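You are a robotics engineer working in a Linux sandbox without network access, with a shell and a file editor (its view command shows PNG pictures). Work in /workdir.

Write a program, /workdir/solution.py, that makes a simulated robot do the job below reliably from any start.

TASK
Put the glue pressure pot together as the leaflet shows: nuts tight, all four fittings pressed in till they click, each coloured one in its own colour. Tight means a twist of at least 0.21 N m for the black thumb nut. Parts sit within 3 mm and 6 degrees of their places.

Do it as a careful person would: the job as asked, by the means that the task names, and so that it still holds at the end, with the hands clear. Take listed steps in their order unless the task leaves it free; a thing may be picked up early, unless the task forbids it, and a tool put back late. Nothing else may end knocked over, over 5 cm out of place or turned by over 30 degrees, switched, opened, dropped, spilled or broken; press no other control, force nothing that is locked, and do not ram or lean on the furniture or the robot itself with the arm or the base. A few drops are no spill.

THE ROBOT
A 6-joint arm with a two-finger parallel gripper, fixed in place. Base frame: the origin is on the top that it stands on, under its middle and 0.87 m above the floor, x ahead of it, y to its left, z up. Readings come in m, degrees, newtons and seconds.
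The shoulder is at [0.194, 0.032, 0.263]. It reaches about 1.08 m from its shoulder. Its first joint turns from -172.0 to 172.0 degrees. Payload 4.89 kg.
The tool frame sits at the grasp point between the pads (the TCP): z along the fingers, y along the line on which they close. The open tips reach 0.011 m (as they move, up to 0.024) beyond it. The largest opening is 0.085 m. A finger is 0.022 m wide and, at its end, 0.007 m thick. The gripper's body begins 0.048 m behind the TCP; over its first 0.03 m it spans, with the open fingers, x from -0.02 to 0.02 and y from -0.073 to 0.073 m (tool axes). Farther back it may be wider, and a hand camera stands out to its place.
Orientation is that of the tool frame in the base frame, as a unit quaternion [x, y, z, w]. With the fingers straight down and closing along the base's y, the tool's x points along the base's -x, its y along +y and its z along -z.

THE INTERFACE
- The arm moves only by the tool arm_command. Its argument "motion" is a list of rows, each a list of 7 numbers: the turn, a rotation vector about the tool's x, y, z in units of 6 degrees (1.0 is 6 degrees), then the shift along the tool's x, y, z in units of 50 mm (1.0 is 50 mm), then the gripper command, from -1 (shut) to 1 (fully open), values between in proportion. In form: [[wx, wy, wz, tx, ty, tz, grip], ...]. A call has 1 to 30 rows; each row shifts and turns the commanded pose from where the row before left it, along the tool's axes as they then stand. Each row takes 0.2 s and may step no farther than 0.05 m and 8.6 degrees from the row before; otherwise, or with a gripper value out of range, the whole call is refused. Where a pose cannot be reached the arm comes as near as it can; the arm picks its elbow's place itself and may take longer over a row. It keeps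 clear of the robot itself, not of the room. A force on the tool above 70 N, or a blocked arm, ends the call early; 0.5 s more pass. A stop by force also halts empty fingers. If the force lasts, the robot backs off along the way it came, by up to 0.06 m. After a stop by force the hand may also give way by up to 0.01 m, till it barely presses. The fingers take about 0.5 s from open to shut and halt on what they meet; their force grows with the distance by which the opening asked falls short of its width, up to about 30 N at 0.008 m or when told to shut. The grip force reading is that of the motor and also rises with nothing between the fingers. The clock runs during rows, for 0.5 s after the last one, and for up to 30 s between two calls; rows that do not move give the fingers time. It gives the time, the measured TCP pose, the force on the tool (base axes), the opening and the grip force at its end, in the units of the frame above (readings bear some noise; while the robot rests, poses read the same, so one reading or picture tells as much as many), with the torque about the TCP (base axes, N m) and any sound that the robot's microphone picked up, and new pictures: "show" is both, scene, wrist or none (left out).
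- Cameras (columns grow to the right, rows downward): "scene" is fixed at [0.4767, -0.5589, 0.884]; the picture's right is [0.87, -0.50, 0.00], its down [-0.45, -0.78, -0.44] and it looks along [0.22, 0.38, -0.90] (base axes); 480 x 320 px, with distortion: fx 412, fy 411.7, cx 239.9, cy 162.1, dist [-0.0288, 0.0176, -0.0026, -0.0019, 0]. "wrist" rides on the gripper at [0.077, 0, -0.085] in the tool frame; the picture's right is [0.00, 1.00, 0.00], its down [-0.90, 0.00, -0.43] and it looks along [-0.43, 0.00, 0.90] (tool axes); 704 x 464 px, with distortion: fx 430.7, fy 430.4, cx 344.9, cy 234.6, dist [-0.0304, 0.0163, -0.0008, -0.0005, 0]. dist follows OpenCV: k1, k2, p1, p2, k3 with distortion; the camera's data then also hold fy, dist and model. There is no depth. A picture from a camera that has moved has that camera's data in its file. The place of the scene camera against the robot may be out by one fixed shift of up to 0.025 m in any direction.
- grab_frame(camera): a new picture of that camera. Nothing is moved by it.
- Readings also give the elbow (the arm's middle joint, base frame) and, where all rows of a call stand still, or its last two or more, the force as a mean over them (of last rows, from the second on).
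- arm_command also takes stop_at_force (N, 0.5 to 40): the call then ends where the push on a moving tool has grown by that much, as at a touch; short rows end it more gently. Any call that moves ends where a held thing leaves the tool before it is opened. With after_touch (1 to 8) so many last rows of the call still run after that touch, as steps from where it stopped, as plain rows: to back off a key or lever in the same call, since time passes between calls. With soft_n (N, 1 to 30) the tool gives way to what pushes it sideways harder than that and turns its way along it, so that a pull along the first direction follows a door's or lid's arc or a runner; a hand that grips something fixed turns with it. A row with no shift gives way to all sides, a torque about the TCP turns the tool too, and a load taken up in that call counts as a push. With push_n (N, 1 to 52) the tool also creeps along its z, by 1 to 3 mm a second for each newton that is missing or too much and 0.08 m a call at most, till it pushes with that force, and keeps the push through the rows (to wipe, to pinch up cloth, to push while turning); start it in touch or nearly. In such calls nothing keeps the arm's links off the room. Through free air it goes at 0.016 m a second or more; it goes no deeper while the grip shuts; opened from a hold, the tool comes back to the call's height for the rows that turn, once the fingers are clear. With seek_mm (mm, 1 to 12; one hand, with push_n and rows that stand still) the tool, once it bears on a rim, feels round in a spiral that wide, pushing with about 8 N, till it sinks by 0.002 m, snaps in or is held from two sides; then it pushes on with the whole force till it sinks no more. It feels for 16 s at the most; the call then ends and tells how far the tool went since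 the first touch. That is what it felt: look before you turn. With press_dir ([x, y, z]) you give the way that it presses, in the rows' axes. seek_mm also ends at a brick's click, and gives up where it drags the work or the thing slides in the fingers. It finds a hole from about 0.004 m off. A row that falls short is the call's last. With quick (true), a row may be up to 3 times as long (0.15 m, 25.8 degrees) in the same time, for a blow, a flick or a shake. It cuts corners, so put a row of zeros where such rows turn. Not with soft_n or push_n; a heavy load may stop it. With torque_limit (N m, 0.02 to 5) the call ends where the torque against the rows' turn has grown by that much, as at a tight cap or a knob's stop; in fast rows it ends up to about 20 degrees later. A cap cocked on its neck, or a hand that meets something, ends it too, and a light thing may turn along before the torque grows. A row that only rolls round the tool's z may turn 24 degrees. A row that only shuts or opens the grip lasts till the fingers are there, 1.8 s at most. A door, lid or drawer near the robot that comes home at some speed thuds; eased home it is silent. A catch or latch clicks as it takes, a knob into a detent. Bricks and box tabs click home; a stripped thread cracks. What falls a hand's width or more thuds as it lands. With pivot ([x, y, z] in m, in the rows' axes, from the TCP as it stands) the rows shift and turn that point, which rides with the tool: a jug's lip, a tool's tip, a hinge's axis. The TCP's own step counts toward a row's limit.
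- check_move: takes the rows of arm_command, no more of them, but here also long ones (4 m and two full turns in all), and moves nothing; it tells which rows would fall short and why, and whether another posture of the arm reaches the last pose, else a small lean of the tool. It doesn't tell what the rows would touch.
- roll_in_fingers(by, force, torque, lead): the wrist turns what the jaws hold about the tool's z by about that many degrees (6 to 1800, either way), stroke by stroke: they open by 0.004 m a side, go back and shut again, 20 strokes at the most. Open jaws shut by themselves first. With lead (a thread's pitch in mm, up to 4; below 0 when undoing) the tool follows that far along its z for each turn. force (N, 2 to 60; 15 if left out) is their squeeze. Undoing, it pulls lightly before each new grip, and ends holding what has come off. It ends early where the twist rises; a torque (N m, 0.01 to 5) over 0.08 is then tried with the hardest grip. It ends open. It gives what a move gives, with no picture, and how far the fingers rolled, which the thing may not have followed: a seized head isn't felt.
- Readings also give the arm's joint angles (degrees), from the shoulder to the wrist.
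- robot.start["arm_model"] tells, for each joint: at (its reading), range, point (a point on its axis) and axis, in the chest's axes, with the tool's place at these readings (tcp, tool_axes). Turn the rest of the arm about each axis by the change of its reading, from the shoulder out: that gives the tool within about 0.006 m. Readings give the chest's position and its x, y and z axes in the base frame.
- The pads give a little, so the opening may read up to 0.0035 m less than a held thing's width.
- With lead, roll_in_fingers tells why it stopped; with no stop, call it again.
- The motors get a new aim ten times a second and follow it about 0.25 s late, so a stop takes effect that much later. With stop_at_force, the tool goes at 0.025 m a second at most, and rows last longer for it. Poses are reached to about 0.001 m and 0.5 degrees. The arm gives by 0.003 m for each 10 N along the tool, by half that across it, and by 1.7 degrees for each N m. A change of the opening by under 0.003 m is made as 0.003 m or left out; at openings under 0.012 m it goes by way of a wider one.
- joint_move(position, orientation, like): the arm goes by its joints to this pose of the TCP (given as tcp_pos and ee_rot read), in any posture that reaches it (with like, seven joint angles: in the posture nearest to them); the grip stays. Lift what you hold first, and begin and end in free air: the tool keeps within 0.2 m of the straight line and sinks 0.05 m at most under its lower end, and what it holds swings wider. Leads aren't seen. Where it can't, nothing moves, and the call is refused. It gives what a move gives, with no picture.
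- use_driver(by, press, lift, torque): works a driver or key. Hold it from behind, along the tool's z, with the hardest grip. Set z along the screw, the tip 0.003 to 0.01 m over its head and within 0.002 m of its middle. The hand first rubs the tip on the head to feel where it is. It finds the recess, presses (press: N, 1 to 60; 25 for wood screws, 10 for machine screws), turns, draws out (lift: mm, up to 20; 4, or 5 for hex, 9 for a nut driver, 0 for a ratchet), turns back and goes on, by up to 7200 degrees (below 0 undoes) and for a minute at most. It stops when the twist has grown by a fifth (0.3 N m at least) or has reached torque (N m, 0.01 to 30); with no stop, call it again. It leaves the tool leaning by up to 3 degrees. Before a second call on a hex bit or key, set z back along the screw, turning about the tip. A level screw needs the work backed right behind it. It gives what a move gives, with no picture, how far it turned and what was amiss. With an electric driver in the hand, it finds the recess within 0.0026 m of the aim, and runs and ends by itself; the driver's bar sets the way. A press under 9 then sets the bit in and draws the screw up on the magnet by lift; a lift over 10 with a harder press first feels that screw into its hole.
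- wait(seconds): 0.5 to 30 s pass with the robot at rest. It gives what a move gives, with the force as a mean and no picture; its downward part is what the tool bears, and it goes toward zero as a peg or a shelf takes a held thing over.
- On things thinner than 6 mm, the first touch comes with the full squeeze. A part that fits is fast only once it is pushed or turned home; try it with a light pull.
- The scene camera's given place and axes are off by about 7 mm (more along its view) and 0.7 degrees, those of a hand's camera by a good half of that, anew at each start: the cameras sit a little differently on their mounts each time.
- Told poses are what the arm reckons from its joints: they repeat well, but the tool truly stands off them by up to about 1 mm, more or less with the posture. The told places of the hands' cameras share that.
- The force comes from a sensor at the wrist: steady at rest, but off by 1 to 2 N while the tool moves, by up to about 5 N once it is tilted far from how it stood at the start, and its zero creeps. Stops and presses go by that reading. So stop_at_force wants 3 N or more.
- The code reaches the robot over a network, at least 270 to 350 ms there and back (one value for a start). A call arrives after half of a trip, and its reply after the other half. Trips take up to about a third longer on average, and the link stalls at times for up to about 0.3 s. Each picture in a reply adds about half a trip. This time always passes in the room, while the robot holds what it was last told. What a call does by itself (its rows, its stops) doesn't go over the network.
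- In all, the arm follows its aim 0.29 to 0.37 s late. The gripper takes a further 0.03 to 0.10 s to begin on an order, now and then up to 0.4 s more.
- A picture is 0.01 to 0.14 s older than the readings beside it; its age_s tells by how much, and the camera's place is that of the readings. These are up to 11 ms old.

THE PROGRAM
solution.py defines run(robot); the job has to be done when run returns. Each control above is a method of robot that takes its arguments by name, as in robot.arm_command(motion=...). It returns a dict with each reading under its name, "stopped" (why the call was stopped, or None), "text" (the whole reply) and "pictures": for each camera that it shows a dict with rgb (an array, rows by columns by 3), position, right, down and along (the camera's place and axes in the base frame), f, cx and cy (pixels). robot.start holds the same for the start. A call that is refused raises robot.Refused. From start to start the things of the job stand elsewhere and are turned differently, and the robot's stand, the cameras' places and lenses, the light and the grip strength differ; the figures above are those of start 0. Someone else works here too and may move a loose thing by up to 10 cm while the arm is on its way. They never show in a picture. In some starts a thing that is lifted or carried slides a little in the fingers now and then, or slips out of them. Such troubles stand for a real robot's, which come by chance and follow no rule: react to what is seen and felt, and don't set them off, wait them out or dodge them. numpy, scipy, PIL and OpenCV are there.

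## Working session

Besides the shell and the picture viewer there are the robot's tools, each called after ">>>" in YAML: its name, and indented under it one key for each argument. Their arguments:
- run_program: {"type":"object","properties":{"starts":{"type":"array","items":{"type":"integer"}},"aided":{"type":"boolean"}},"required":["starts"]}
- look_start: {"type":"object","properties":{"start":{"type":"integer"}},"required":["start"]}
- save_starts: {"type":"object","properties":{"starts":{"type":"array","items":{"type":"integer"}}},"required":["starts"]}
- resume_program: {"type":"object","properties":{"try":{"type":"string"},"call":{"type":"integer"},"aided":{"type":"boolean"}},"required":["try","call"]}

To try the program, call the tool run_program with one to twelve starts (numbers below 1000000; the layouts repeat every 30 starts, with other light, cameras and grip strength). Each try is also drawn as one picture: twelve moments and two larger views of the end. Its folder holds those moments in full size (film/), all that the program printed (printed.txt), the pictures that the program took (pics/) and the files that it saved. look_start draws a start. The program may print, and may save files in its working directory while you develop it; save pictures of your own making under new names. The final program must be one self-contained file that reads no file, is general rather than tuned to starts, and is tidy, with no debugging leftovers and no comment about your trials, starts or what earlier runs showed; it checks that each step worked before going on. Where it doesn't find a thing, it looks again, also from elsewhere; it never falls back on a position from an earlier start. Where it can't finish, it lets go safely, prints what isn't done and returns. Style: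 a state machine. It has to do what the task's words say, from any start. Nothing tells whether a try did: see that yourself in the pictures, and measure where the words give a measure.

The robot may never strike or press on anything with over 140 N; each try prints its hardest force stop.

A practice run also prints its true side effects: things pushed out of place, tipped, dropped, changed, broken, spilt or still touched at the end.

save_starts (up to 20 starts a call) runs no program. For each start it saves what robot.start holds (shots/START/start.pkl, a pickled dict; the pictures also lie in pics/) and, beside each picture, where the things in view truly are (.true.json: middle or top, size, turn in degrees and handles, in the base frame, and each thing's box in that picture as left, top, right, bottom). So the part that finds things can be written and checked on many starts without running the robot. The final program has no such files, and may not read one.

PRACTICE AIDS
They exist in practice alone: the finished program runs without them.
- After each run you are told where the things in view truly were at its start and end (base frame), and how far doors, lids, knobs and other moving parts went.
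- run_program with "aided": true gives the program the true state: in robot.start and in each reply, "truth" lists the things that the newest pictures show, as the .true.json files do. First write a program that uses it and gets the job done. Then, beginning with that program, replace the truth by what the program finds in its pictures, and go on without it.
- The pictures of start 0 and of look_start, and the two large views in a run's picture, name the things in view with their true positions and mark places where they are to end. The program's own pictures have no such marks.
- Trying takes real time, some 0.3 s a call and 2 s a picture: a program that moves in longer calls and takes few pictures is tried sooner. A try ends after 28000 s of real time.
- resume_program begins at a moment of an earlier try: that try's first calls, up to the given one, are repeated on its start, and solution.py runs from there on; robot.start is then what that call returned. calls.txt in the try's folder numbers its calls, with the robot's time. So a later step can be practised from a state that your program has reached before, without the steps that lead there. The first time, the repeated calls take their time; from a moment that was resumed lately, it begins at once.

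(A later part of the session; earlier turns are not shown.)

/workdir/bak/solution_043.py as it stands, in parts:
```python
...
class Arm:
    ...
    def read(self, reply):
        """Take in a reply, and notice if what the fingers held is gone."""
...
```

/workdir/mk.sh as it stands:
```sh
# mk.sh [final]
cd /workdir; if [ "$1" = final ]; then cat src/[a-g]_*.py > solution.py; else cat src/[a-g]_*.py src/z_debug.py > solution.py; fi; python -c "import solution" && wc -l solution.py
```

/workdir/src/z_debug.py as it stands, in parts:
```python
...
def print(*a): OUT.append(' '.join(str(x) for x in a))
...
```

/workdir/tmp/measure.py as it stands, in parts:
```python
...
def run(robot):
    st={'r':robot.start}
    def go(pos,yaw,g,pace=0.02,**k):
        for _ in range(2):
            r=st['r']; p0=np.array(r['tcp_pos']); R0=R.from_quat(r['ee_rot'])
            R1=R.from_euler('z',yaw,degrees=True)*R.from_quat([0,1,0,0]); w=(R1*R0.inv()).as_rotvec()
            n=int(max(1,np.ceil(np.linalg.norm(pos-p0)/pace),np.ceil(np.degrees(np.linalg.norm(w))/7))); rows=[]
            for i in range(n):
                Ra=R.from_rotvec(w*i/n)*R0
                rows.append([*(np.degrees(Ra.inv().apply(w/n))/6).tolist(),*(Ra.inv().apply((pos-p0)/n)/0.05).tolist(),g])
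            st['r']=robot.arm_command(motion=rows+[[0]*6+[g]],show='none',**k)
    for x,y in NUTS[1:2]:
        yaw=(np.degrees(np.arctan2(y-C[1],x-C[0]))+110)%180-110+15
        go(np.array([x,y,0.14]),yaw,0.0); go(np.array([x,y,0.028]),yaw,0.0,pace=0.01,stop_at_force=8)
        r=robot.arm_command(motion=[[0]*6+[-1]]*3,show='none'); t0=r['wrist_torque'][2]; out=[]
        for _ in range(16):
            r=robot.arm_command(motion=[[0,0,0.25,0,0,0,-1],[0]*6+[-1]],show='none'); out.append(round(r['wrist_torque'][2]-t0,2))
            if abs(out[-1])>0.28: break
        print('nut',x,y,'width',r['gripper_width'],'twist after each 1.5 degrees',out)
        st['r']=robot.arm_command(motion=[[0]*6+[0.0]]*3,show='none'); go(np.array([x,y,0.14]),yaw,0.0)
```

>>> resume_program:
  try: "044_start106"
  call: 235

```text
start 106: the program ran to its end; ended at 1433 s after 40 calls; force stops 0; side effects: none; picture: runs/045_start106/film.png
truly, at the start (base frame, m): pressure pot middle [0.724, -0.218, -0.061], turned -41.0 degrees; glue strainer middle [0.833, -0.374, -0.084], turned -45.0 degrees; lid gasket middle [0.961, -0.436, -0.118], turned -45.0 degrees; pressure pot lid middle [0.544, 0.029, -0.107], turned -45.0 degrees; thick washer middle [0.584, -0.12, -0.118], turned -45.0 degrees; thick washer middle [0.628, -0.076, -0.118], turned -45.0 degrees; thick washer middle [0.672, -0.032, -0.118], turned -45.0 degrees; black thumb nut middle [0.405, -0.033, -0.113], turned -45.0 degrees; black thumb nut middle [0.453, -0.081, -0.113], turned -45.0 degrees; black thumb nut middle [0.501, -0.129, -0.113], turned -45.0 degrees; blue air regulator middle [0.777, -0.438, -0.089], turned -45.0 degrees; black pressure gauge middle [0.838, -0.497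, -0.097], turned -45.0 degrees; red safety valve middle [0.898, -0.557, -0.095], turned -45.0 degrees; brass riser pipe middle [0.893, -0.313, -0.068], turned -45.0 degrees
truly, at the end (base frame, m): pressure pot middle [0.722, -0.217, -0.061], turned -41.0 degrees; lid gasket middle [0.716, -0.225, -0.021], turned 7.0 degrees; pressure pot lid middle [0.724, -0.215, -0.002], turned -40.0 degrees; thick washer middle [0.765, -0.167, -0.005], turned -40.0 degrees; black thumb nut middle [0.741, -0.296, 0.007], turned -11.0 degrees; black thumb nut middle [0.641, -0.21, 0.007], turned -12.0 degrees; black thumb nut middle [0.766, -0.166, 0.007], turned -23.0 degrees; blue air regulator middle [0.702, -0.186, 0.014], turned -40.0 degrees; black pressure gauge middle [0.69, -0.255, 0.006], turned -39.0 degrees; red safety valve middle [0.755, -0.231, 0.008], turned -40.0 degrees; brass riser pipe middle [0.716, -0.224, -0.005], turned -40.0 degrees; pressure pot leaflet middle [0.909, -0.004, 0.003], turned -49.0 degrees; lid board middle [0.536, -0.03, -0.126], turned -45.0 degrees; fittings board middle [0.897, -0.437, -0.111], turned -45.0 degrees
nut 0.741 -0.296 width 0.0277 twist after each 1.5 degrees [0.09, -0.03, 0.04, 0.18, 0.31]
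nut 0.642 -0.21 width 0.0292 twist after each 1.5 degrees [0.16, 0.21, 0.09, 0.17, 0.04, 0.07, -0.07, -0.16]
nut 0.766 -0.166 width 0.0277 twist after each 1.5 degrees [0.04, 0.23, 0.4]
```

```bash
cd /workdir && sh mk.sh final && cmp solution.py bak/solution_043.py && cmp solution.py runs/044_start106/solution.py && echo restored
```

```text
1816 solution.py
restored
```

```bash
cd /workdir && cmp solution.py bak/solution_043.py && echo "final intact" && sed -e 's/for x,y in NUTS:/for x,y in NUTS[1:2]:/' -e 's/%180-110$/%180-110+15/' -e 's/for _ in range(8):/for _ in range(16):/' runs/045_start106/solution.py > tmp/measure.py && diff runs/045_start106/solution.py tmp/measure.py; cp tmp/measure.py solution.py
```

```text
final intact
15,16c15,16
<     for x,y in NUTS:
<         yaw=(np.degrees(np.arctan2(y-C[1],x-C[0]))+110)%180-110
---
>     for x,y in NUTS[1:2]:
>         yaw=(np.degrees(np.arctan2(y-C[1],x-C[0]))+110)%180-110+15
19c19
<         for _ in range(8):
---
>         for _ in range(16):
```

>>> resume_program:
  try: "044_start106"
  call: 235

```text
start 106: the program ran to its end; ended at 1374 s after 9 calls; force stops 0; side effects: none; picture: runs/046_start106/film.png
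truly, at the start (base frame, m): pressure pot middle [0.724, -0.218, -0.061], turned -41.0 degrees; glue strainer middle [0.833, -0.374, -0.084], turned -45.0 degrees; lid gasket middle [0.961, -0.436, -0.118], turned -45.0 degrees; pressure pot lid middle [0.544, 0.029, -0.107], turned -45.0 degrees; thick washer middle [0.584, -0.12, -0.118], turned -45.0 degrees; thick washer middle [0.628, -0.076, -0.118], turned -45.0 degrees; thick washer middle [0.672, -0.032, -0.118], turned -45.0 degrees; black thumb nut middle [0.405, -0.033, -0.113], turned -45.0 degrees; black thumb nut middle [0.453, -0.081, -0.113], turned -45.0 degrees; black thumb nut middle [0.501, -0.129, -0.113], turned -45.0 degrees; blue air regulator middle [0.777, -0.438, -0.089], turned -45.0 degrees; black pressure gauge middle [0.838, -0.497, -0.097], turned -45.0 degrees; red safety valve middle [0.898, -0.557, -0.095], turned -45.0 degrees; brass riser pipe middle [0.893, -0.313, -0.068], turned -45.0 degrees
truly, at the end (base frame, m): pressure pot middle [0.722, -0.217, -0.061], turned -41.0 degrees; lid gasket middle [0.716, -0.225, -0.021], turned 7.0 degrees; pressure pot lid middle [0.724, -0.215, -0.002], turned -40.0 degrees; thick washer middle [0.765, -0.167, -0.005], turned -40.0 degrees; thick washer middle [0.641, -0.21, -0.005], turned -40.0 degrees; thick washer middle [0.742, -0.295, -0.005], turned -40.0 degrees; black thumb nut middle [0.741, -0.296, 0.007], turned -11.0 degrees; black thumb nut middle [0.641, -0.21, 0.007], turned -12.0 degrees; black thumb nut middle [0.766, -0.166, 0.007], turned -23.0 degrees; blue air regulator middle [0.702, -0.186, 0.014], turned -40.0 degrees; black pressure gauge middle [0.69, -0.255, 0.006], turned -39.0 degrees; red safety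 valve middle [0.755, -0.231, 0.008], turned -40.0 degrees; brass riser pipe middle [0.716, -0.224, -0.005], turned -40.0 degrees; lid board middle [0.536, -0.03, -0.126], turned -45.0 degrees; pressure pot leaflet middle [0.909, -0.004, 0.003], turned -49.0 degrees; fittings board middle [0.897, -0.437, -0.111], turned -45.0 degrees
nut 0.642 -0.21 width 0.0288 twist after each 1.5 degrees [0.42]
```

```bash
cd /workdir && sh mk.sh final && cmp solution.py bak/solution_043.py && cmp solution.py runs/044_start106/solution.py && echo restored
```

```text
1816 solution.py
restored
```

```bash
cd /workdir && cmp solution.py bak/solution_043.py && cmp solution.py runs/044_start106/solution.py && python3 -c "import ast;ast.parse(open('solution.py').read());print('identical, parses')" && wc -l solution.py
```

```text
identical, parses
1816 solution.py
```

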